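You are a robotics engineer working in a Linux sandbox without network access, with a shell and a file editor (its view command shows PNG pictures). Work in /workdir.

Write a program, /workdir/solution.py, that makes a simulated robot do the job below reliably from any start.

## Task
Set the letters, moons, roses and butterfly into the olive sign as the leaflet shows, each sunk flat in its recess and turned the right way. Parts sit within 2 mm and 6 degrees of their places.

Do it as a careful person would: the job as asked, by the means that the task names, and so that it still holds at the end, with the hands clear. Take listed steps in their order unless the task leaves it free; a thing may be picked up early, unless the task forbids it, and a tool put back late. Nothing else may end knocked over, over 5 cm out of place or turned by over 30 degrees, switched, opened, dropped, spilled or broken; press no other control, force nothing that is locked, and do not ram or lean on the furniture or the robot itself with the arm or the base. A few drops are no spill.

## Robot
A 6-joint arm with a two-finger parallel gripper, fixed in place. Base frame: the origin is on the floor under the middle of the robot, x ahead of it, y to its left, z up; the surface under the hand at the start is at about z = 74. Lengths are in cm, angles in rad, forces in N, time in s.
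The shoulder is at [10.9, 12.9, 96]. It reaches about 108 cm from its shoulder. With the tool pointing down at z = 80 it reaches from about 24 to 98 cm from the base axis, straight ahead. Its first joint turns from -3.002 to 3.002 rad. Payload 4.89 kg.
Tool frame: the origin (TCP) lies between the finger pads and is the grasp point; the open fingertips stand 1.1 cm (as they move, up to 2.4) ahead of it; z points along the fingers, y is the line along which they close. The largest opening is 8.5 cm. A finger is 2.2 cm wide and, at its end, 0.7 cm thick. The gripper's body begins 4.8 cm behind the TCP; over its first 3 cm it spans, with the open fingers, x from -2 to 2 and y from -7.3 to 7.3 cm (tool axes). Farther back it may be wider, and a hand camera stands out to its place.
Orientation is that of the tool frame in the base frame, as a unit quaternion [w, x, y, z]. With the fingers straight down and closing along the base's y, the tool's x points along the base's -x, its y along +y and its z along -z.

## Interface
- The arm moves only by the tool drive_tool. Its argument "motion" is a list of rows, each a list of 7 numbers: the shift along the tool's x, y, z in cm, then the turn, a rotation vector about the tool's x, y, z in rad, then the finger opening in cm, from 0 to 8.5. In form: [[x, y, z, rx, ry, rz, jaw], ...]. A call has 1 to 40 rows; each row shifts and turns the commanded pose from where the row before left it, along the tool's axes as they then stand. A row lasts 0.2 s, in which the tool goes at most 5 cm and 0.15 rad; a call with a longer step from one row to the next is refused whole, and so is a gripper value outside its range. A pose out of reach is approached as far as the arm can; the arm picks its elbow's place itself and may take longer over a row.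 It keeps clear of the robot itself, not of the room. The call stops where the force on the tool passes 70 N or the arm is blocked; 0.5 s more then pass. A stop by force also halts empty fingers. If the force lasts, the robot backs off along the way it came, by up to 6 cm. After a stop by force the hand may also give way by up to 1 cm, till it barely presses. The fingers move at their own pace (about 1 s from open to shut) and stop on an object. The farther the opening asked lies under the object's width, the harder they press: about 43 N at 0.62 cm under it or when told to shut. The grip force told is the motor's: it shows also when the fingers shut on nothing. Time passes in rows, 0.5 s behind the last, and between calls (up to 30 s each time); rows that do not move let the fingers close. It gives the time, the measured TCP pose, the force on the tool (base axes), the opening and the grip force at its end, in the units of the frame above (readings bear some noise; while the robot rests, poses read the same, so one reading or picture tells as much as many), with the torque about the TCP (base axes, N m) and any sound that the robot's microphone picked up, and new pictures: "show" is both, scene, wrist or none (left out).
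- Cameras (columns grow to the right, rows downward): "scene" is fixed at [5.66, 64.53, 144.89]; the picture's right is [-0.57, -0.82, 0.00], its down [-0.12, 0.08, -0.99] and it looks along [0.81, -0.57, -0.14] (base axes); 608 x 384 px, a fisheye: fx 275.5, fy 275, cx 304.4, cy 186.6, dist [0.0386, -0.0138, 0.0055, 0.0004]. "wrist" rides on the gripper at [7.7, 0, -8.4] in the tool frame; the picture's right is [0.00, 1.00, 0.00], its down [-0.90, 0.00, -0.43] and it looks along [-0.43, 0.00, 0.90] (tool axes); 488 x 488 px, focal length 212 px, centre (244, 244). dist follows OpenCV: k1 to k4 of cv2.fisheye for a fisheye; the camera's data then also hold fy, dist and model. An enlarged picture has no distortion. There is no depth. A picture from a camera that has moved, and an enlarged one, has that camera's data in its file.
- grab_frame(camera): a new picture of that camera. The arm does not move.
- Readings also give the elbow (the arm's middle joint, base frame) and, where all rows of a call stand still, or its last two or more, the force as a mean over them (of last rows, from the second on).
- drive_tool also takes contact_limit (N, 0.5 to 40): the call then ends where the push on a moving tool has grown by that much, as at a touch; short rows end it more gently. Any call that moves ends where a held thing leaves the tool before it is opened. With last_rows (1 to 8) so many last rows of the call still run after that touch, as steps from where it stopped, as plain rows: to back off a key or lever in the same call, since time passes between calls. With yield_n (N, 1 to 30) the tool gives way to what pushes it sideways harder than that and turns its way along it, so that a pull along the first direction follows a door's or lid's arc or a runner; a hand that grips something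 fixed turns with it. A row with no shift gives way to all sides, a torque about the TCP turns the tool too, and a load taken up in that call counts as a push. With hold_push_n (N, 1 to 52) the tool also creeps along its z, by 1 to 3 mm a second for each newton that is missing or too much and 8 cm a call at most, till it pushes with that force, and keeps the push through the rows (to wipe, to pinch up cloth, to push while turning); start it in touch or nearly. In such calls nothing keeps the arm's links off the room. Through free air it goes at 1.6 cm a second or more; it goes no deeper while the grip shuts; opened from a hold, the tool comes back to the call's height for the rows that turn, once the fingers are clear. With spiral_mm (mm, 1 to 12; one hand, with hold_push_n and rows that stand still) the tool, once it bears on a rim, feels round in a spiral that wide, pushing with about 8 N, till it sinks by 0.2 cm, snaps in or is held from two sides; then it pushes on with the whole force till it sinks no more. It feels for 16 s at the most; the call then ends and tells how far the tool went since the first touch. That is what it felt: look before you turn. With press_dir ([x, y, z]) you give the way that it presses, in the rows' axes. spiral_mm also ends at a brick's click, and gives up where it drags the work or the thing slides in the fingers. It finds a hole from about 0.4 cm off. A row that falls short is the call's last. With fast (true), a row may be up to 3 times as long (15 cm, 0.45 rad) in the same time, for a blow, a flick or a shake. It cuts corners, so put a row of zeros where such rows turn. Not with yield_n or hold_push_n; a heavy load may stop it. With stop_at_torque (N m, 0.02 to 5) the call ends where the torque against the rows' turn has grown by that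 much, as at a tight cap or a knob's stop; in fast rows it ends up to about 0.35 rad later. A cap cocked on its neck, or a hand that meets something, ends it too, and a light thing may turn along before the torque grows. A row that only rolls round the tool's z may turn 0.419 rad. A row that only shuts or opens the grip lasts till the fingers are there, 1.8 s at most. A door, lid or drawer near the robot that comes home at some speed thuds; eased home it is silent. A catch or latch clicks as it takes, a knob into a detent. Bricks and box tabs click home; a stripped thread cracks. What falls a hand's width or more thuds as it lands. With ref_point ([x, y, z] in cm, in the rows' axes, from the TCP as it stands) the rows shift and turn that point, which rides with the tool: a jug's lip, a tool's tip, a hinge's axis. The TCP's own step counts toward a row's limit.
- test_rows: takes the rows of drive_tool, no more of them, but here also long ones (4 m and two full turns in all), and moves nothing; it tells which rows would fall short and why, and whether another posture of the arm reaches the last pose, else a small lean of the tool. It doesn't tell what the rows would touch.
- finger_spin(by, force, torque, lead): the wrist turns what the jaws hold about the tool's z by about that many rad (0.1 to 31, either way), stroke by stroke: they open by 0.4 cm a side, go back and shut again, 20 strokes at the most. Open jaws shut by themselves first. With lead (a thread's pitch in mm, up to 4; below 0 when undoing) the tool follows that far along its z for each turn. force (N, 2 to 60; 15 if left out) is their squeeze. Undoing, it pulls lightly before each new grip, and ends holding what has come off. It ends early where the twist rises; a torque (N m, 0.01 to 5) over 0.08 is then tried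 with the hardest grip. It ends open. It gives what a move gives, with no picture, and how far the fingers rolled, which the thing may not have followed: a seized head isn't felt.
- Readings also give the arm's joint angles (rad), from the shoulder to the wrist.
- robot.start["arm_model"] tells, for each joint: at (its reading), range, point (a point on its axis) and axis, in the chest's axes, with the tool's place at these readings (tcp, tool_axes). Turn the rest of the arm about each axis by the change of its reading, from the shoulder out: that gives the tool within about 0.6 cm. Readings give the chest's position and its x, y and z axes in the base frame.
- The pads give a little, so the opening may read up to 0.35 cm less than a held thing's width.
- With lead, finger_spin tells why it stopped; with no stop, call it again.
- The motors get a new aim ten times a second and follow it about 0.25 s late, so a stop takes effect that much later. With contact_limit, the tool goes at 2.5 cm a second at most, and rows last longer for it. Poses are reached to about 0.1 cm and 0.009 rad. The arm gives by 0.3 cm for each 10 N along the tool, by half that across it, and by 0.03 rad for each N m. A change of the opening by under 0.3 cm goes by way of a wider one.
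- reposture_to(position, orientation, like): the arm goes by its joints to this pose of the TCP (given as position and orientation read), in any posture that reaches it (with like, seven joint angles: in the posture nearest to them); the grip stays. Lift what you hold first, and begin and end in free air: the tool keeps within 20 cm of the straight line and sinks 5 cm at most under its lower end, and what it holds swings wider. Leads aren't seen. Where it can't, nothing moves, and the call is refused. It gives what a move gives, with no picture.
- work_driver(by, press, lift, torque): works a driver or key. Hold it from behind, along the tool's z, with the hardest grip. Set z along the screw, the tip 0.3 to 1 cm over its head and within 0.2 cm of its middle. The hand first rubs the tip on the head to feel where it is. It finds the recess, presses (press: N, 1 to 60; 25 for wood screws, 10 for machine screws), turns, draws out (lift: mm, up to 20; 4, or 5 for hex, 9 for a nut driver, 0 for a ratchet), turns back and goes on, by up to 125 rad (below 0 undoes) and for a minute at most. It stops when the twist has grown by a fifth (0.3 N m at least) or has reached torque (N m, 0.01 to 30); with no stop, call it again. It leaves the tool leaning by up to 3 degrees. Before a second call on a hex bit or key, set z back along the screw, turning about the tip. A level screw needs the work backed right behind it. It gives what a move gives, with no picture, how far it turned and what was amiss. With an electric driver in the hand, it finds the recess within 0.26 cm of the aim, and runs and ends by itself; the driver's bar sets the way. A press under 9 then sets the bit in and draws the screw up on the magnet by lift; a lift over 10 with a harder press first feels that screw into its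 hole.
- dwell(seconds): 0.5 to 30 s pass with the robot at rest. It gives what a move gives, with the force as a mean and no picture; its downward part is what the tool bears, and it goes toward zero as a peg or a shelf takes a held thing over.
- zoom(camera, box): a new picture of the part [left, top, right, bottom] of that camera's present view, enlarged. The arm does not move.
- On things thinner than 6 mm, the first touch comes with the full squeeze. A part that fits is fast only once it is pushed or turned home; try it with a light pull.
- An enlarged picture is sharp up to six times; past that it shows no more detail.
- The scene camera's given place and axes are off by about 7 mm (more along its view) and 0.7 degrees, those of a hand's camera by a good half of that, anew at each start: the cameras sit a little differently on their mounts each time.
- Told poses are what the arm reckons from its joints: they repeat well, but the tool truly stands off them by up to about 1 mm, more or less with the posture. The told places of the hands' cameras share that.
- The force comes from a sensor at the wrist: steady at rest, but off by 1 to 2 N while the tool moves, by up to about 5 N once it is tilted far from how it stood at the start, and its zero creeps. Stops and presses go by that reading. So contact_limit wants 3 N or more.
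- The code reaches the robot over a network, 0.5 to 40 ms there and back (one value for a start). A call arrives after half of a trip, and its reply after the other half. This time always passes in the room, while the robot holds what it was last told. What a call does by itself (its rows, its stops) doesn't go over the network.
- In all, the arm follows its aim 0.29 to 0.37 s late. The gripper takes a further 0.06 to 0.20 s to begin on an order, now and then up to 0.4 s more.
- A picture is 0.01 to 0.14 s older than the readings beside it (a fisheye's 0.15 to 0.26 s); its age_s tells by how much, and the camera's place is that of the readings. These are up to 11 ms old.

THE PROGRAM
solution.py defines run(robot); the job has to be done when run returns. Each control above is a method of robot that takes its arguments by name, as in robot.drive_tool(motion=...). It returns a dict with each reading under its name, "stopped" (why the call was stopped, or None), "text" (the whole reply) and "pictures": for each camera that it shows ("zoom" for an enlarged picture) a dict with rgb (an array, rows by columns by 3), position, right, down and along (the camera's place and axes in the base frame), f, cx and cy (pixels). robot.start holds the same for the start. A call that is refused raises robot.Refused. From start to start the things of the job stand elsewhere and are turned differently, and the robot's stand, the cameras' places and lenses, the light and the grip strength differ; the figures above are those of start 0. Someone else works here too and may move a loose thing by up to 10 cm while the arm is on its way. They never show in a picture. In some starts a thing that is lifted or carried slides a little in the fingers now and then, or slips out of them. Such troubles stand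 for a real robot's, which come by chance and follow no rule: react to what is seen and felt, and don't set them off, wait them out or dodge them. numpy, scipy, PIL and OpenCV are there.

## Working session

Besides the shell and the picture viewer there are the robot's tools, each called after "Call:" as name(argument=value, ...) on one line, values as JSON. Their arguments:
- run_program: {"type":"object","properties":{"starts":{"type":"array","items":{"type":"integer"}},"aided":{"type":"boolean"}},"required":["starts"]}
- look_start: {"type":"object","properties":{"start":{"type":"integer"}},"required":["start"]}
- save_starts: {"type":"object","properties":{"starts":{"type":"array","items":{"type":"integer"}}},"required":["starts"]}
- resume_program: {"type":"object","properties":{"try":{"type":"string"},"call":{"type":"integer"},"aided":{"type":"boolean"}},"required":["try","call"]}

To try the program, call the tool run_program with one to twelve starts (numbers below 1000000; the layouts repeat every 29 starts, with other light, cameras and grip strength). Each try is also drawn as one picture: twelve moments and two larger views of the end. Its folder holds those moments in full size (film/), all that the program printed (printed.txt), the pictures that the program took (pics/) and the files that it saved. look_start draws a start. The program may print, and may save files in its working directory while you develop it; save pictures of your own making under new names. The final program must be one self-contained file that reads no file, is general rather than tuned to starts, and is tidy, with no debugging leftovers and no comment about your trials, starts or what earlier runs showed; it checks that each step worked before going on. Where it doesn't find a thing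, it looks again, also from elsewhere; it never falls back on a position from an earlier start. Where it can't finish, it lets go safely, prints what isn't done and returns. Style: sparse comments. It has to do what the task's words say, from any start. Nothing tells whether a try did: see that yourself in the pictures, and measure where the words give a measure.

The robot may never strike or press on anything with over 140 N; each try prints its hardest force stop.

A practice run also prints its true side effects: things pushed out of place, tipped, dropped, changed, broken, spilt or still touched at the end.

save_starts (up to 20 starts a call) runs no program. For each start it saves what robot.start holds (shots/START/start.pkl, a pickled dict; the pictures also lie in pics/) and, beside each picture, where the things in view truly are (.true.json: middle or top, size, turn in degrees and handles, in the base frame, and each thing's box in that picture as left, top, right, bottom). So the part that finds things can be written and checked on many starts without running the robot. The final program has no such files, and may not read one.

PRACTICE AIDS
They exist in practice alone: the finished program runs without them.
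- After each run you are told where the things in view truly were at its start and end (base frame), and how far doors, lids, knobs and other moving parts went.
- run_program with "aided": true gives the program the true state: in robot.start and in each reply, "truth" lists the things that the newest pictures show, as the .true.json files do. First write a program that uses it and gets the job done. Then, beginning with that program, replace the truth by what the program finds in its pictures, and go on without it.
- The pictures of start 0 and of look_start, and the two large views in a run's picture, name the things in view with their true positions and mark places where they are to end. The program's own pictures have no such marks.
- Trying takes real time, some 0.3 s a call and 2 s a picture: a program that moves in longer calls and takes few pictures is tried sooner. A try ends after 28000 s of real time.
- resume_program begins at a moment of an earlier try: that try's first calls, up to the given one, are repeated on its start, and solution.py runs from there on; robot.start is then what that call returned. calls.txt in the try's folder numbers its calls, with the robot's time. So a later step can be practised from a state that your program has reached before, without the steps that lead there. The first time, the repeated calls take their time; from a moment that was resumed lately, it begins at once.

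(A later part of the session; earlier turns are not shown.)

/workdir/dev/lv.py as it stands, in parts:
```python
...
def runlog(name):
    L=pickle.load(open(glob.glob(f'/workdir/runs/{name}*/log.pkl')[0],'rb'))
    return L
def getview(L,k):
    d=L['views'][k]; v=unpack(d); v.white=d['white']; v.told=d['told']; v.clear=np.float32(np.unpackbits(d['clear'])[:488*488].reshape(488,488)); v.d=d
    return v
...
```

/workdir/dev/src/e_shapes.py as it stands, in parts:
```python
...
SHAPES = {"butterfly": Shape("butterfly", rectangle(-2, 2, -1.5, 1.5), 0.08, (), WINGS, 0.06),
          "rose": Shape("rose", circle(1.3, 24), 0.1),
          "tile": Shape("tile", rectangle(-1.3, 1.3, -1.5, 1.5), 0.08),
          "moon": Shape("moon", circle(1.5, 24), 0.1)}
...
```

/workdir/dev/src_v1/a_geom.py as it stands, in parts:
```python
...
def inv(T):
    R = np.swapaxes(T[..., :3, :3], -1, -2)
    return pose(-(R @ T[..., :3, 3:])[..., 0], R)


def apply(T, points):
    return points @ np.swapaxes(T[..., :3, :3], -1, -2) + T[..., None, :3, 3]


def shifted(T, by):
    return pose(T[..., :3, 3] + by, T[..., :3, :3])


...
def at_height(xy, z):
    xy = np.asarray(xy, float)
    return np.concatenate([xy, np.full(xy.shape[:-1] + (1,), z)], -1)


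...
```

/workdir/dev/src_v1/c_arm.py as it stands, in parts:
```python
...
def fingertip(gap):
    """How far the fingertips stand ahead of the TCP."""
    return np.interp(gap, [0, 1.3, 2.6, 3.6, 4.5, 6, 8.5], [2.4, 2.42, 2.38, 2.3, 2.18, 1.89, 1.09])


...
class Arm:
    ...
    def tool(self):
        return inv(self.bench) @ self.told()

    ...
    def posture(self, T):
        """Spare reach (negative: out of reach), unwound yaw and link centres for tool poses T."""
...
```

Call:
run_program(starts=[0,1,15,24], aided=true)

```text
start 0: the program ran to its end; ended at 760 s after 460 calls; force stops 0; side effects: none; picture: runs/012_start0/film.png
truly, at the start (base frame, cm): letter f tile middle [50.1, -13.6, 74.6], turned -13.0 degrees; letter a tile middle [78.0, -17.5, 75.7], turned 108.0 degrees; letter e tile middle [62.9, 40.8, 75.7], turned 176.0 degrees; letter r tile middle [51.0, 41.3, 74.6], turned 82.0 degrees; letter i tile middle [78.1, 30.3, 75.7], turned -58.0 degrees; letter e tile middle [67.3, -3.7, 75.7], turned -161.0 degrees; letter t tile middle [66.8, -20.3, 75.3], turned -179.0 degrees; letter o tile middle [80.0, -11.5, 75.7], turned -31.0 degrees; letter n tile middle [99.8, 40.4, 74.6], turned -60.0 degrees; letter i tile middle [86.0, 37.5, 75.7], turned 16.0 degrees; letter c tile middle [91.3, 48.2, 74.6], turned -3.0 degrees; letter s tile middle [56.9, 35.4, 75.7], turned 87.0 degrees; crescent moon middle [73.7, 37.6, 75.7], turned -94.0 degrees; half moon middle [53.4, 22.6, 75.2], turned 146.0 degrees; full moon middle [71.7, -13.1, 75.7], turned 157.0 degrees; half moon middle [68.5, 32.2, 75.7], turned 123.0 degrees
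truly, at the end (base frame, cm): letter f tile middle [72.6, 23.3, 76.7], turned -90.0 degrees; letter a tile middle [72.6, 19.5, 76.7], turned -90.0 degrees; letter e tile middle [72.6, 15.5, 76.7], turned -90.0 degrees; letter r tile middle [72.6, 11.7, 76.7], turned -90.0 degrees; letter i tile middle [62.6, 11.6, 76.7], turned 90.0 degrees; letter e tile middle [72.6, 3.8, 76.7], turned -90.0 degrees; letter t tile middle [62.5, 23.3, 76.7], turned -90.0 degrees; letter o tile middle [62.6, 19.4, 76.7], turned -90.0 degrees; letter n tile middle [101.7, 40.3, 74.6], turned -61.0 degrees; letter i tile middle [72.6, 7.8, 76.7], turned 90.0 degrees; letter c tile middle [62.6, 7.7, 76.7], turned -90.0 degrees; letter s tile middle [62.6, 3.8, 76.7], turned -89.0 degrees; crescent moon middle [67.6, 23.1, 76.7], turned -90.0 degrees; half moon middle [67.6, 18.4, 76.7], turned -89.0 degrees; full moon middle [67.6, 13.5, 76.7], turned -130.0 degrees; half moon middle [67.6, 8.7, 76.7], turned 91.0 degrees
[293s v40] TROUBLE 8 E: the part slipped out (stopped in row 39: the held thing left the tool; the commanded pose is)
[535s v76] TROUBLE 16 N: the fingers shut to 2.3 cm (None)
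[550s v78] TROUBLE 16 N: the fingers shut to 2.3 cm (None)
[556s v79] TROUBLE 16 no room at [-26.8  34.   -1.9] tilt 0
[558s v80] TROUBLE 16 no room at [-26.8  34.   -1.9] tilt 0
[560s v81] TROUBLE 16 no room at [-26.8  34.   -1.9] tilt 0
[561s v82] TROUBLE 16 no room at [-26.8  34.   -1.9] tilt 0
[563s v83] TROUBLE 16 no room at [-26.8  34.   -1.9] tilt 0
[565s v84] TROUBLE 16 no room at [-26.8  34.   -1.9] tilt 0
[566s v85] TROUBLE 16 no room at [-26.8  34.   -1.9] tilt 0
[568s v86] TROUBLE 16 no room at [-26.8  34.   -1.9] tilt 0
[685s v112] TROUBLE 16 no room at [-26.8  34.   -1.9] tilt 0
[692s v113] TROUBLE 16 no room at [-26.8  34.   -1.9] tilt 0
[694s v114] TROUBLE 16 no room at [-26.8  34.   -1.9] tilt 0
[695s v115] TROUBLE 16 no room at [-26.8  34.   -1.9] tilt 0
[697s v116] TROUBLE 16 no room at [-26.8  34.   -1.9] tilt 0
[699s v117] TROUBLE 16 no room at [-26.8  34.   -1.9] tilt 0
[700s v118] TROUBLE 16 no room at [-26.8  34.   -1.9] tilt 0
[702s v119] TROUBLE 16 no room at [-26.8  34.   -1.9] tilt 0
[704s v120] TROUBLE 16 no room at [-26.8  34.   -1.9] tilt 0
[705s v121] TROUBLE 16 no room at [-26.8  34.   -1.9] tilt 0
[719s v134] TROUBLE 16 no room at [-26.8  34.   -1.9] tilt 0
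[726s v135] TROUBLE 16 no room at [-26.8  34.   -1.9] tilt 0
[728s v136] TROUBLE 16 no room at [-26.8  34.   -1.9] tilt 0
[729s v137] TROUBLE 16 no room at [-26.8  34.   -1.9] tilt 0
[731s v138] TROUBLE 16 no room at [-26.8  34.   -1.9] tilt 0
[733s v139] TROUBLE 16 no room at [-26.8  34.   -1.9] tilt 0
[734s v140] TROUBLE 16 no room at [-26.8  34.   -1.9] tilt 0
[736s v141] TROUBLE 16 no room at [-26.8  34.   -1.9] tilt 0
[738s v142] TROUBLE 16 no room at [-26.8  34.   -1.9] tilt 0
[739s v143] TROUBLE 16 no room at [-26.8  34.   -1.9] tilt 0
Not done: rose, N
sim 760s real 842s cpu 51s views 159

start 1: the program ran to its end; ended at 652 s after 368 calls; force stops 0; side effects: none; picture: runs/012_start1/film.png
truly, at the start (base frame, cm): letter f tile middle [47.0, 32.2, 75.7], turned 137.0 degrees; letter a tile middle [66.6, 44.8, 75.7], turned 146.0 degrees; letter e tile middle [5.4, 55.6, 74.6], turned 64.0 degrees; letter r tile middle [20.9, 42.3, 74.6], turned -65.0 degrees; letter e tile middle [61.9, 51.3, 75.7], turned 33.0 degrees; letter t tile middle [29.0, 43.3, 75.7], turned -108.0 degrees; letter o tile middle [51.8, 43.7, 75.7], turned 134.0 degrees; letter n tile middle [14.6, 52.9, 75.3], turned 49.0 degrees; letter i tile middle [36.2, 91.0, 74.6], turned 13.0 degrees; letter c tile middle [16.6, 63.9, 75.7], turned -56.0 degrees; letter s tile middle [27.3, 74.7, 75.7], turned -177.0 degrees; crescent moon middle [19.2, 77.6, 75.7], turned -149.0 degrees; half moon middle [12.0, 67.7, 75.7], turned -151.0 degrees; full moon middle [60.7, 42.1, 75.7], turned -136.0 degrees; half moon middle [21.2, 66.0, 75.7], turned -46.0 degrees; crescent moon middle [37.1, 30.8, 75.5], turned -46.0 degrees
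truly, at the end (base frame, cm): letter f tile middle [31.4, 64.1, 76.7], turned -45.0 degrees; letter a tile middle [34.1, 61.4, 76.7], turned -45.0 degrees; letter e tile middle [36.9, 58.7, 76.7], turned -44.0 degrees; letter r tile middle [39.7, 56.0, 76.7], turned -45.0 degrees; letter i tile middle [42.5, 53.2, 76.7], turned 135.0 degrees; letter e tile middle [45.3, 50.5, 76.7], turned -45.0 degrees; letter t tile middle [24.3, 57.0, 76.7], turned -45.0 degrees; letter o tile middle [27.1, 54.3, 76.7], turned -45.0 degrees; letter n tile middle [29.9, 51.5, 76.7], turned -45.0 degrees; letter i tile middle [32.6, 48.8, 76.7], turned 135.0 degrees; letter c tile middle [35.4, 46.1, 76.7], turned -45.0 degrees; letter s tile middle [38.2, 43.3, 76.7], turned -45.0 degrees; crescent moon middle [41.6, 47.0, 76.7], turned 135.0 degrees; half moon middle [31.4, 57.1, 76.7], turned -44.0 degrees; full moon middle [34.8, 53.7, 76.7], turned 87.0 degrees; half moon middle [38.2, 50.4, 76.7], turned 137.0 degrees
All parts are set in.
sim 652s real 746s cpu 32s views 102

start 15: the program ran to its end; ended at 2954 s after 1471 calls; force stops 0; side effects: none; picture: runs/012_start15/film.png
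truly, at the start (base frame, cm): letter f tile middle [50.8, 49.9, 75.7], turned 70.0 degrees; letter a tile middle [48.9, 36.8, 75.7], turned 60.0 degrees; letter e tile middle [25.2, 79.2, 75.7], turned -46.0 degrees; letter r tile middle [15.7, 59.0, 75.3], turned 70.0 degrees; letter i tile middle [24.0, 96.0, 75.7], turned -134.0 degrees; letter e tile middle [74.2, 64.2, 74.6], turned -28.0 degrees; letter t tile middle [42.4, 41.7, 75.7], turned -60.0 degrees; letter o tile middle [20.8, 34.7, 74.6], turned -162.0 degrees; letter n tile middle [40.7, 80.8, 75.7], turned -70.0 degrees; letter i tile middle [7.6, 75.5, 75.7], turned 119.0 degrees; letter c tile middle [20.6, 83.6, 75.7], turned -172.0 degrees; letter s tile middle [27.3, 91.4, 75.7], turned 26.0 degrees; crescent moon middle [19.0, 91.5, 75.7], turned 156.0 degrees; half moon middle [14.8, 66.0, 75.7], turned -153.0 degrees; full moon middle [57.1, 51.3, 75.7], turned -70.0 degrees; half moon middle [16.3, 71.8, 75.7], turned 154.0 degrees
truly, at the end (base frame, cm): 
[223s v40] TROUBLE 4 A: the part lies otherwise than thought (None)
[234s v42] TROUBLE 4 A: the fingers shut to 2.2 cm (None)
[1374s v226] TROUBLE 15 O: the part lies otherwise than thought (None)
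[1542s v240] TROUBLE 16 N: the part does not go in (None)
[1704s v281] TROUBLE 1 rose: the part lies otherwise than thought (None)
[2256s v421] TROUBLE 1 rose: the part lies otherwise than thought (None)
Not done: rose, R
sim 2954s real 3305s cpu 493s views 568

start 24: the program ran to its end; ended at 1412 s after 828 calls; force stops 0; side effects: none; picture: runs/012_start24/film.png
truly, at the start (base frame, cm): letter f tile middle [60.5, 54.9, 75.7], turned 34.0 degrees; letter a tile middle [57.8, 27.9, 75.3], turned -107.0 degrees; letter e tile middle [10.0, 73.3, 75.7], turned -138.0 degrees; letter r tile middle [30.6, 74.7, 75.7], turned 99.0 degrees; letter i tile middle [34.6, 85.3, 75.7], turned -117.0 degrees; letter e tile middle [79.0, 55.0, 74.6], turned 5.0 degrees; letter t tile middle [30.8, 35.8, 74.6], turned 13.0 degrees; letter o tile middle [55.0, 41.9, 75.7], turned 51.0 degrees; letter n tile middle [28.7, 50.3, 75.7], turned -128.0 degrees; letter i tile middle [59.6, 62.2, 75.7], turned 148.0 degrees; letter c tile middle [8.2, 67.3, 75.3], turned -25.0 degrees; letter s tile middle [23.8, 55.2, 75.7], turned 112.0 degrees; crescent moon middle [27.5, 82.1, 75.7], turned 177.0 degrees; half moon middle [14.2, 51.6, 74.6], turned 164.0 degrees; full moon middle [62.1, 47.7, 75.7], turned -133.0 degrees; half moon middle [16.2, 66.0, 75.7], turned -29.0 degrees
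truly, at the end (base frame, cm): letter f tile middle [34.9, 67.8, 76.7], turned -45.0 degrees; letter e tile middle [48.7, 54.1, 76.7], turned -45.0 degrees; letter r tile middle [43.2, 59.6, 76.7], turned -45.0 degrees; letter i tile middle [36.1, 52.5, 76.7], turned 135.0 degrees; letter e tile middle [40.5, 62.4, 76.7], turned -45.0 degrees; letter t tile middle [27.9, 60.8, 76.7], turned -45.0 degrees; letter o tile middle [30.7, 58.0, 76.7], turned -45.0 degrees; letter n tile middle [33.3, 55.3, 76.7], turned -45.0 degrees; letter i tile middle [45.9, 56.9, 76.7], turned -45.0 degrees; letter c tile middle [38.9, 49.8, 76.7], turned -45.0 degrees; letter s tile middle [41.6, 47.0, 76.7], turned -45.0 degrees; crescent moon middle [31.5, 64.2, 76.7], turned -45.0 degrees; half moon middle [41.7, 54.1, 76.7], turned 137.0 degrees; full moon middle [38.3, 57.4, 76.7], turned 108.0 degrees; half moon middle [34.9, 60.8, 76.7], turned -46.0 degrees; crescent moon middle [45.1, 50.7, 76.7], turned 134.0 degrees
[663s v99] TROUBLE 13 crescent: the part slipped out (stopped in row 25: the held thing left the tool; the commanded pose is)
Not done: A
sim 1412s real 1525s cpu 127s views 238
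```

```bash
cd /workdir
grep -v -E "^\S+ \S+ (  sign|ins |pick )" runs/012_start0/notes.txt | cut -c1-140 | grep -v "no room" | awk '!/study N/ || c++<3' | head -70
```

```text
[64s v12] survey missing {} extra {'tile': 1}
[89s v15] chk 0 butterfly butterfly fit 0.87 off [-0.03  0.01 -0.  ] tilt 0.0 turn -0.1 n 1
[92s v16] study rose [ -7.6 -19.5  -1.6] -> rose [ -7.7  -19.5   -1.84] tilt 0 fit 0.92 n 1
[113s v19] chk 1 rose rose fit 0.71 off [-0.03  0.01  0.  ] tilt 0.0 turn -10.5 n 1
[133s v22] chk 2 rose rose fit 0.73 off [0.02 0.   0.  ] tilt 0.0 turn -7.5 n 1
[155s v25] chk 3 F F fit 0.91 off [ 0.02 -0.04  0.  ] tilt 0.0 turn -0.3 n 1
[187s v28] chk 4 A A fit 0.85 off [-0.03 -0.03  0.  ] tilt 0.0 turn -0.1 n 1
[214s v31] chk 5 E E fit 0.91 off [ 0.03 -0.04  0.  ] tilt 0.0 turn -0.2 n 1
[247s v34] chk 6 R R fit 0.88 off [-0.03 -0.    0.  ] tilt 0.0 turn 0.3 n 1
[254s v36] study I [-24.   18.3  -0.7] -> I [-23.99  18.32  -0.78] tilt 0 fit 0.92 n 2
[276s v39] chk 7 I I fit 0.90 off [-0.03 -0.02  0.  ] tilt 0.0 turn 0.3 n 1
[293s v40] TROUBLE 8 E: the part slipped out (stopped in row 39: the held thing left the tool; the commanded pose is)
[307s v43] study E [11.1  3.8  0.7] -> E [11.11  3.76  0.63] tilt 0 fit 0.88 n 2
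[327s v46] chk 8 E F fit 0.90 off [ 0.03 -0.01  0.  ] tilt 0.0 turn 0.2 n 1
[331s v48] study E [9.8 5.  0.3] -> E [9.75 4.99 0.23] tilt 0 fit 0.90 n 2
[353s v51] chk 9 crescent crescent fit 0.90 off [ 0.01 -0.04  0.  ] tilt 0.0 turn 1.3 n 1
[357s v53] study half [ -9.1 -14.3  -1.2] -> half [ -9.1  -14.29  -1.28] tilt 27 fit 0.83 n 2
[388s v56] chk 10 half half fit 0.89 off [-0.03 -0.04 -0.  ] tilt 0.0 turn 0.9 n 1
[409s v59] chk 11 full full fit 0.86 off [ 0.02 -0.05 -0.  ] tilt 0.0 turn -2.8 n 1
[431s v62] chk 12 half half fit 0.92 off [-0.05  0.01  0.  ] tilt 0.0 turn 0.6 n 1
[455s v65] chk 13 crescent crescent fit 0.91 off [0.   0.04 0.  ] tilt 0.0 turn -0.2 n 1
[459s v67] study T [33.7 -1.  -1. ] -> T [33.84 -0.99 -1.15] tilt 36 fit 0.94 n 2
[478s v69] study T [27.   0.  -0.4] -> T [ 2.683e+01  1.000e-02 -7.400e-01] tilt 0 fit 0.95 n 1
[502s v72] chk 14 T T fit 0.93 off [-0.01 -0.05  0.  ] tilt 0.0 turn -0.1 n 1
[525s v75] chk 15 O O fit 0.88 off [-0.03 -0.02  0.  ] tilt 0.0 turn 0.7 n 1
[535s v76] TROUBLE 16 N: the fingers shut to 2.3 cm (None)
[550s v78] TROUBLE 16 N: the fingers shut to 2.3 cm (None)
[558s v80] study N [-26.8  34.   -1.9] -> N [-26.77  33.96  -1.86] tilt 0 fit 0.91 n 1
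[560s v81] study N [-26.8  34.   -1.9] -> N [-26.78  33.96  -1.85] tilt 0 fit 0.91 n 1
[561s v82] study N [-26.8  34.   -1.9] -> N [-26.78  33.96  -1.85] tilt 0 fit 0.90 n 1
[599s v90] chk 17 I I fit 0.89 off [ 0.02 -0.03  0.  ] tilt 0.0 turn -0.0 n 1
[624s v92] study C [-27.    9.   -0.4] -> C [-26.93   8.83  -0.74] tilt 0 fit 0.93 n 1
[645s v95] chk 18 C C fit 0.88 off [-0.02 -0.04  0.  ] tilt 0.0 turn 0.5 n 1
[670s v98] chk 19 S S fit 0.86 off [ 0.03 -0.01  0.  ] tilt 0.0 turn 0.7 n 1
[676s v108] chk 0 butterfly butterfly fit 0.80 off [-0.03 -0.02  0.07] tilt 0.4 turn 0.1 n 2
[676s v108] chk 1 rose rose fit 0.79 off [ 0.01 -0.01  0.09] tilt 3.4 turn 14.6 n 2
[676s v108] chk 2 rose rose fit 0.82 off [0.02 0.02 0.07] tilt 4.4 turn -26.1 n 2
[676s v108] chk 3 F F fit 0.82 off [ 0.06 -0.06  0.08] tilt 4.6 turn -0.1 n 2
[680s v110] study F [-9.8  4.8  0.3] -> F [-9.78  4.85  0.25] tilt 0 fit 0.87 n 2
[680s v110] chk 4 A A fit 0.82 off [-0.02 -0.04  0.1 ] tilt 3.8 turn -0.6 n 2
[680s v110] chk 5 E E fit 0.85 off [ 0.04 -0.1   0.06] tilt 2.2 turn 0.1 n 2
[680s v110] chk 6 R R fit 0.85 off [-0.04 -0.04  0.1 ] tilt 0.2 turn 0.2 n 2
[680s v110] chk 7 I I fit 0.89 off [-0.03 -0.05  0.09] tilt 5.0 turn 0.7 n 2
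[685s v112] study I [5.7 4.9 0.3] -> I [5.73 4.88 0.26] tilt 0 fit 0.89 n 2
[685s v112] chk 8 E E fit 0.85 off [-0.   -0.01  0.08] tilt 1.5 turn 0.3 n 2
[685s v112] chk 9 crescent crescent fit 0.83 off [ 0.09 -0.08  0.12] tilt 1.5 turn 1.1 n 2
[685s v112] chk 10 half half fit 0.88 off [ 0.03 -0.08  0.13] tilt 2.1 turn 0.9 n 2
[685s v112] chk 11 full full fit 0.90 off [ 0.03 -0.07  0.13] tilt 0.1 turn 3.1 n 2
[685s v112] chk 12 half half fit 0.88 off [-0.01  0.02  0.13] tilt 2.1 turn 0.8 n 2
[685s v112] chk 13 crescent crescent fit 0.85 off [0.05 0.04 0.13] tilt 1.5 turn 1.7 n 2
[685s v112] chk 14 T T fit 0.82 off [ 0.05 -0.06  0.13] tilt 2.7 turn -0.2 n 2
[685s v112] chk 15 O O fit 0.84 off [-0.   -0.05  0.08] tilt 1.6 turn 0.1 n 2
[685s v112] chk 17 I I fit 0.91 off [ 0.05 -0.07  0.06] tilt 2.7 turn -0.0 n 2
[685s v112] chk 18 C C fit 0.86 off [-0.03 -0.05  0.1 ] tilt 1.4 turn -0.0 n 2
[685s v112] chk 19 S S fit 0.83 off [ 0.01 -0.03  0.09] tilt 2.3 turn 0.6 n 2
[715s v132] chk 0 butterfly butterfly fit 0.82 off [-0.02 -0.02  0.01] tilt 0.6 turn -0.0 n 2
[715s v132] chk 1 rose rose fit 0.81 off [-0.03 -0.01  0.05] tilt 4.7 turn 31.5 n 2
[719s v134] study rose [-5.5  9.5  0.3] -> rose [-5.48  9.53  0.27] tilt 0 fit 0.74 n 2
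[719s v134] chk 2 rose rose fit 0.79 off [ 0.02 -0.01  0.02] tilt 3.8 turn 16.6 n 2
[719s v134] chk 3 F F fit 0.85 off [ 0.02 -0.02  0.03] tilt 4.3 turn -0.2 n 2
[719s v134] chk 4 A A fit 0.86 off [-0.07 -0.02  0.02] tilt 2.7 turn -0.3 n 2
[719s v134] chk 5 E E fit 0.89 off [-0.   -0.05  0.02] tilt 1.2 turn -0.0 n 2
[719s v134] chk 6 R R fit 0.87 off [-0.06 -0.03  0.04] tilt 1.0 turn -0.1 n 2
[719s v134] chk 7 I I fit 0.91 off [-0.06 -0.05  0.03] tilt 4.4 turn 0.6 n 2
[719s v134] chk 8 E E fit 0.86 off [-0.01 -0.02  0.01] tilt 1.7 turn -0.1 n 2
[719s v134] chk 9 crescent crescent fit 0.83 off [ 0.01 -0.01  0.06] tilt 1.4 turn -0.0 n 2
[719s v134] chk 10 half half fit 0.89 off [-0.04 -0.03  0.07] tilt 1.7 turn 0.6 n 2
[719s v134] chk 11 full full fit 0.92 off [-0.02 -0.04  0.05] tilt 0.5 turn 1.7 n 2
[719s v134] chk 12 half half fit 0.89 off [0.03 0.03 0.06] tilt 1.7 turn 0.4 n 2
[719s v134] chk 13 crescent crescent fit 0.85 off [0.08 0.06 0.05] tilt 1.1 turn 0.8 n 2
```

```bash
cd /workdir; grep -E "  sign" runs/012_start1/notes.txt | cut -c1-140; grep -E " ins " runs/012_start1/notes.txt | cut -c1-110
```

```text
[86s v15]   sign [-0.01 -0.02] -0.1 e0 [0.01 0.  ] land [-0.03  0.01  0.01]
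[107s v18]   sign [-0.02  0.01] -0.1 e0 [ 0.13 -0.07] land [ 0.03  0.   -0.01]
[132s v23]   sign [-0.02 -0.  ] -0.1 e0 [-0.06 -0.09] land [0.03 0.05 0.05]
[158s v26]   sign [-0.01 -0.  ] 0.2 e0 [0.04 0.01] land [0.06 0.03 0.46] w0 0.39 w0.13 0.02
[182s v29]   sign [ 0.06 -0.11] 0.2 e0 [ 0.01 -0.03] land [-0.1  -0.02  0.03]
[204s v32]   sign [ 0.03 -0.09] 0.3 e0 [-0.08 -0.03] land [-0.09 -0.03  0.02]
[227s v36]   sign [ 0.07 -0.11] 0.3 e0 [-0.05 -0.07] land [-0.09 -0.01  0.27] w0 0.03
[262s v41]   sign [ 0.05 -0.07] 0.3 e0 [0.04 0.02] land [0.07 0.04 0.36] w0 0.06
[286s v44]   sign [ 0.03 -0.08] 0.3 e0 [0.04 0.07] land [0.02 0.07 0.43] w0 0.40 w0.13 0.01
[340s v51]   sign [-0.04 -0.07] 0.4 e0 [0.04 0.06] land [0.01 0.02 0.35] w0 0.27 w0.13 0.27 w0.26 -0.06
[369s v54]   sign [-0.09 -0.11] 0.4 e0 [-0.02 -0.09] land [-0.02 -0.03  0.28] w0 0.24 w0.13 0.22 w0.26 -0.03
[392s v57]   sign [ 0.12 -0.06] 0.6 e0 [ 0.06 -0.02] land [ 0.05  0.03 -0.09]
[423s v60]   sign [ 0.1 -0.1] 0.6 e0 [ 0.03 -0.03] land [0.02 0.02 0.36] w0 0.26 w0.13 0.25 w0.26 -0.06
[456s v66]   sign [ 0.08 -0.09] 0.6 e0 [-0.05 -0.04] land [-0.08  0.1  -0.02]
[477s v69]   sign [ 0.11 -0.09] 0.5 e0 [-0.01 -0.08] land [-0.12 -0.03  0.04]
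[503s v72]   sign [ 0.09 -0.07] 0.4 e0 [0.01 0.02] land [0.01 0.02 0.38] w0 0.34 w0.13 0.00
[549s v79]   sign [ 0.11 -0.1 ] 0.5 e0 [-0.  0.] land [-0.07  0.01  0.29] w0 -0.01
[593s v84]   sign [ 0.1  -0.05] 0.3 e0 [-0.07 -0.02] land [-0.06 -0.05  0.44] w0 0.43 w0.13 0.00
[616s v87]   sign [ 0.06 -0.08] 0.4 e0 [-0.02 -0.07] land [-0.02 -0.04  0.4 ] w0 0.36 w0.13 -0.02
[641s v90]   sign [ 0.08 -0.09] 0.5 e0 [ 0.02 -0.03] land [-0.04  0.03  0.35] w0 0.01
[81s v15] ins 0 butterfly fit 0.84 moved [-0.01 -0.11  0.01] [-0.  -0.2 -0. ]
[102s v18] ins 1 rose fit 0.91 moved [ 0.15 -0.08  0.03] [ 0.  -2.8  0. ]
[127s v23] ins 2 rose fit 0.86 moved [ 0.04 -0.09 -0.02] [ 0.  -0.1 -0. ]
[149s v26] ins 3 F fit 0.89 moved [-0.03 -0.12 -0.02] [-0.  -0.1  0. ]
[177s v29] ins 4 A fit 0.81 moved [ 0.13 -0.1  -0.01] [-0.   0.1  0.1]
[200s v32] ins 5 E fit 0.93 moved [-0.   -0.12 -0.01] [-0.1 -0.1  0.1]
[221s v36] ins 6 R fit 0.87 moved [ 0.11 -0.11 -0.02] [-0.1 -0.2  0.2]
[256s v41] ins 7 I fit 0.89 moved [ 0.26 -0.12  0.05] [-0.1  0.5  0.3]
[277s v44] ins 8 E fit 0.90 moved [-0.02 -0.12 -0.01] [-0.  -0.3  0. ]
[327s v51] ins 9 crescent fit 0.84 moved [-0.05 -0.11  0.01] [-0.  -0.   0.1]
[356s v54] ins 10 half fit 0.86 moved [ 0.04 -0.14  0.01] [-0.1  0.5  0. ]
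[387s v57] ins 11 full fit 0.87 moved [ 0.16 -0.11  0.03] [-0.   0.4 -0. ]
[410s v60] ins 12 half fit 0.92 moved [-0.04 -0.11  0.03] [-0.   0.  -0.1]
[452s v66] ins 13 crescent fit 0.89 moved [ 0.09 -0.11  0.03] [-0.   0.2 -0.1]
[472s v69] ins 14 T fit 0.93 moved [ 0.23 -0.12  0.02] [-0.   0.4 -0.1]
[494s v72] ins 15 O fit 0.87 moved [ 0.13 -0.11 -0.  ] [-0.  -0.3 -0. ]
[543s v79] ins 16 N fit 0.88 moved [-0.04 -0.11 -0.03] [-0.1 -0.   0.2]
[584s v84] ins 17 I fit 0.76 moved [ 0.03 -0.09 -0.01] [-0.  -0.4 -0.2]
[607s v87] ins 18 C fit 0.86 moved [ 0.02 -0.11  0.01] [-0.  -0.3 -0.3]
[635s v90] ins 19 S fit 0.88 moved [ 0.17 -0.1   0.01] [-0.   0.1 -0.1]
```

```bash
cd /workdir; grep -E "pick 16|rose" runs/012_start0/notes.txt | cut -c1-140 | tail -9; awk '$0 ~ /53[0-9]\.[0-9]/' runs/012_start0/calls.txt | cut -c1-230 | head; cd dev; cat > t26.py <<'E'
from lv import *
class R: pass
L=runlog('012_start0'); r=R(); r.start=L['start']; arm=Arm(r); arm.bench=L['bench']
v=getview(L,75); a,T,f=v.d['parts'][-1]; G=shifted(v.tool,4.5*v.tool[:3,2]); print((inv(G)@T).round(2), arm.posture(G)[0])
print(apply(inv(G)@T,np.vstack([at_height(SHAPES['N'].outline,z) for z in (.65,-.65)])).round(2), fingertip(4))
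E
python t26.py; python lv.py 012_start0 75 76 77 78 last
```

```text
[676s v108] chk 1 rose rose fit 0.79 off [ 0.01 -0.01  0.09] tilt 3.4 turn 14.6 n 2
[676s v108] chk 2 rose rose fit 0.82 off [0.02 0.02 0.07] tilt 4.4 turn -26.1 n 2
[715s v132] chk 1 rose rose fit 0.81 off [-0.03 -0.01  0.05] tilt 4.7 turn 31.5 n 2
[719s v134] study rose [-5.5  9.5  0.3] -> rose [-5.48  9.53  0.27] tilt 0 fit 0.74 n 2
[719s v134] chk 2 rose rose fit 0.79 off [ 0.02 -0.01  0.02] tilt 3.8 turn 16.6 n 2
[749s v154] chk 1 rose rose fit 0.80 off [-0.04  0.05  0.02] tilt 5.2 turn 35.7 n 2
[753s v156] study rose [-5.5  9.5  0.3] -> rose [-5.51  9.53  0.58] tilt 0 fit 0.64 n 2
[753s v156] chk 2 rose rose fit 0.82 off [-0.01  0.01  0.05] tilt 4.9 turn -15.8 n 2
[757s v158] study rose [5.3 9.5 0.3] -> rose [5.35 9.53 0.26] tilt 0 fit 0.72 n 2
280 530.1 s drive_tool
281 530.1 s zoom
282 533.2 s drive_tool
283 534.9 s drive_tool
284 536.1 s drive_tool
285 537.8 s drive_tool
[[ 0.54  0.55  0.64  0.3 ]
 [ 0.71 -0.7   0.    0.13]
 [ 0.45  0.46 -0.77  2.69]
 [ 0.    0.    0.    1.  ]] 1.7549311881086709
[[-0.8   0.26  0.92]
 [ 0.6   2.11  2.1 ]
 [ 2.24  0.01  3.47]
 [ 0.84 -1.84  2.3 ]
 [-1.64  0.26  1.92]
 [-0.24  2.11  3.09]
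 [ 1.4   0.01  4.47]
 [ 0.   -1.84  3.29]] 2.2466666666666666
```

View /workdir/dev/m1.png

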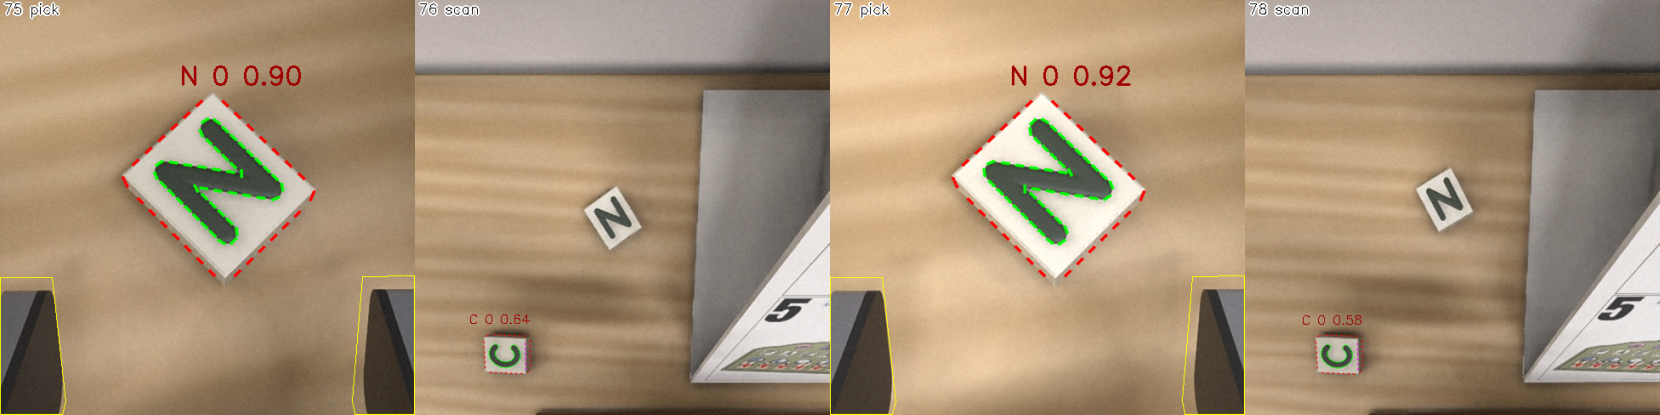

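```bash
cd /workdir; grep -E "survey|study|TROUBLE|pick (4|None)" runs/012_start24/notes.txt | cut -c1-120 | head -24; echo; grep -E "survey|study|TROUBLE|pick" runs/012_start15/notes.txt | cut -c1-110 | head -50
```

```text
[80s v15] survey missing {'A': 1, 'crescent': 1} extra {'tile': 2, 'moon': 1}
[176s v31] study tile [34.6 -7.  -1.2] -> tile [34.68 -7.03 -1.18] tilt 90 fit 0.88 n 4
[198s v37] study tile [ 44.7 -41.5  -1.9] -> none
[202s v38] pick 4 tile at [34.7 -7.  -1.2] tilt 90 yaw -152.1 direct False lean 40
[224s v40] study tile [ 27.  -21.   -1.3] -> tile [ 27.13 -21.09  -1.86] tilt 180 fit 0.90 n 2
[228s v41] pick 4 tile at [ 27.1 -21.1  -1.9] tilt 180 yaw 179.8 direct False lean 0
[246s v43] study tile [ 27.  -21.   -1.8] -> tile [ 27.04 -21.    -1.89] tilt 180 fit 0.88 n 2
[250s v44] pick 4 tile at [ 27.1 -21.   -1.9] tilt 180 yaw -180.0 direct False lean 0
[268s v46] study tile [ 27.  -21.   -1.8] -> tile [ 26.95 -21.03  -1.87] tilt 180 fit 0.90 n 2
[272s v47] pick 4 tile at [ 27.  -21.   -1.9] tilt 180 yaw 179.9 direct False lean 0
[290s v49] study tile [ 27.  -21.   -1.8] -> tile [ 26.99 -21.    -1.89] tilt 180 fit 0.92 n 2
[294s v50] pick 4 tile at [ 27.  -21.   -1.9] tilt 180 yaw 179.9 direct False lean 0
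[311s v52] study tile [ 27.  -21.   -1.8] -> tile [ 27.03 -20.99  -1.85] tilt 180 fit 0.88 n 2
[315s v53] pick 4 tile at [ 27.  -21.   -1.9] tilt 180 yaw 180.0 direct False lean 0
[333s v55] study tile [ 27.  -21.   -1.8] -> tile [ 27.01 -21.02  -1.92] tilt 180 fit 0.75 n 2
[337s v56] pick 4 tile at [ 27.  -21.   -1.9] tilt 180 yaw -179.7 direct False lean 0
[355s v58] study tile [ 27.  -21.   -1.8] -> tile [ 26.98 -21.04  -1.86] tilt 180 fit 0.89 n 2
[359s v59] pick 4 tile at [ 27.  -21.   -1.9] tilt 180 yaw -179.5 direct False lean 0
[376s v61] study tile [ 27.  -21.   -1.8] -> tile [ 27.   -21.01  -1.88] tilt 180 fit 0.89 n 2
[381s v62] pick 4 tile at [ 27.  -21.   -1.9] tilt 180 yaw -179.1 direct False lean 0
[398s v64] study tile [ 27.  -21.   -1.8] -> tile [ 26.93 -20.98  -1.89] tilt 180 fit 0.81 n 2
[402s v65] pick 4 tile at [ 26.9 -21.   -1.9] tilt 180 yaw -179.0 direct False lean 0
[420s v67] study tile [ 27.  -21.   -1.8] -> tile [ 26.97 -20.98  -1.9 ] tilt 180 fit 0.85 n 2
[477s v75] study I [11.7 18.4 -0.7] -> I [11.72 18.43 -0.73] tilt 0 fit 0.92 n 2

[90s v14] survey missing {'rose': 1, 'E': 1, 'R': 1, 'I': 1, 'O': 1} extra {'tile': 19}
[95s v15] study tile [-2.3  4.3  1.9] -> none
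[96s v16] study tile [-0.4  9.6  1.3] -> none
[98s v17] study tile [ 4.4 -0.1  1.3] -> none
[100s v18] study tile [-0.4 -0.3  1.5] -> none
[101s v19] study tile [1.  4.5 1.4] -> none
[103s v20] study tile [-5.9  4.4  1.9] -> none
[105s v21] study tile [-6.1 -4.   2. ] -> none
[106s v22] study tile [-9.8 -4.   2. ] -> none
[108s v23] study tile [-9.8  5.3  1.6] -> none
[112s v24] pick 0 butterfly at [24.4 22.8 -1.9] tilt 0 yaw -73.2 direct True lean 14
[135s v27] study rose [29.5  2.5 -0.5] -> rose [29.52  2.59 -0.74] tilt 0 fit 0.81 n 1
[137s v28] pick 1 rose at [29.5  2.6 -0.7] tilt 0 yaw -42.5 direct True lean 0
[174s v34] pick 2 rose at [ 21.7 -29.   -1.8] tilt 0 yaw -3.3 direct True lean 0
[197s v37] pick 3 F at [19.1  3.5 -0.7] tilt 0 yaw 114.8 direct True lean 0
[223s v40] TROUBLE 4 A: the part lies otherwise than thought (None)
[225s v41] study A [27.  -7.1 -0.6] -> A [27.13 -7.12 -0.72] tilt 0 fit 0.86 n 1
[229s v42] pick 4 A at [27.1 -7.2 -0.7] tilt 0 yaw 105.3 direct True lean 0
[234s v42] TROUBLE 4 A: the fingers shut to 2.2 cm (None)
[245s v44] pick 4 A at [29.7  1.2 -0.7] tilt 0 yaw 96.0 direct True lean 0
[295s v48] pick 5 E at [25.6 30.1 -1.9] tilt 0 yaw 16.6 direct False lean 9
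[312s v49] study E [27.   0.  -0.7] -> E [27.02  0.09 -0.73] tilt 0 fit 0.92 n 1
[314s v50] pick 5 E at [27.1  0.1 -0.7] tilt 0 yaw 17.0 direct True lean 0
[344s v53] study tile [  8.6 -28.5  -1.3] -> O [  8.62 -28.47  -1.84] tilt 0 fit 0.88 n 1
[364s v57] study tile [-12.4 -14.6  -0.8] -> tile [-12.13 -14.91  -1.19] tilt 90 fit 0.86 n 4
[373s v59] study tile [ 1.  16.8 -0.4] -> tile [ 1.31 16.98 -0.75] tilt 180 fit 0.52 n 2
[397s v63] study tile [ -8.2 -20.4  -0.8] -> none
[400s v64] study tile [-45.3 -29.9  -0.7] -> none
[404s v65] study tile [-40.   26.7  -0.9] -> none
[407s v66] study tile [-36.2 -21.   -0.7] -> none
[412s v67] study tile [-28.4  26.6  -1.3] -> none
[417s v68] study tile [ 31.7 -10.8   0.5] -> none
[420s v69] study tile [ 19.  -34.1  -0.4] -> none
[424s v70] study tile [-42.   21.6  -0.7] -> none
[427s v71] study tile [-42.8 -16.9  -0.5] -> none
[428s v72] study tile [-38.7 -20.9  -0.6] -> none
[431s v73] study tile [-16.  -36.1  -0.4] -> none
[436s v74] pick 6 tile at [-12.1 -14.9  -1.3] tilt 90 yaw 67.5 direct False lean 30
[456s v76] study tile [-12.  -21.   -1.2] -> tile [-12.03 -21.32  -1.87] tilt 180 fit 0.76 n 2
[460s v77] pick 6 tile at [-12.  -21.3  -1.9] tilt 180 yaw -89.8 direct False lean 0
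[479s v79] study tile [-12.  -21.   -1.8] -> tile [-11.97 -20.88  -1.88] tilt 180 fit 0.69 n 2
[483s v80] pick 6 tile at [-12.  -20.9  -1.9] tilt 180 yaw -89.2 direct False lean 0
[502s v82] study tile [-12.  -21.   -1.8] -> tile [-11.97 -20.83  -1.89] tilt 180 fit 0.66 n 2
[507s v83] pick 6 tile at [-12.  -20.8  -1.9] tilt 180 yaw -88.8 direct False lean 0
[525s v85] study tile [-12.  -21.   -1.8] -> tile [-11.98 -20.86  -1.88] tilt 180 fit 0.69 n 2
[530s v86] pick 6 tile at [-12.  -20.9  -1.9] tilt 180 yaw -88.8 direct False lean 0
[548s v88] study tile [-12.  -21.   -1.8] -> tile [-11.89 -21.    -1.89] tilt 180 fit 0.69 n 2
[552s v89] pick 6 tile at [-11.9 -21.   -1.9] tilt 180 yaw -88.6 direct False lean 0
[571s v91] study tile [-12.  -21.   -1.8] -> tile [-11.94 -20.87  -1.86] tilt 180 fit 0.70 n 2
[576s v92] pick 6 tile at [-11.9 -20.9  -1.9] tilt 180 yaw -88.2 direct False lean 0
```

```bash
cd /workdir/dev; python lv.py 012_start15 4-9 39 41 53-56; cp m1.png m2.png; python lv.py 012_start24 27-30
```

```text
(no output)
```

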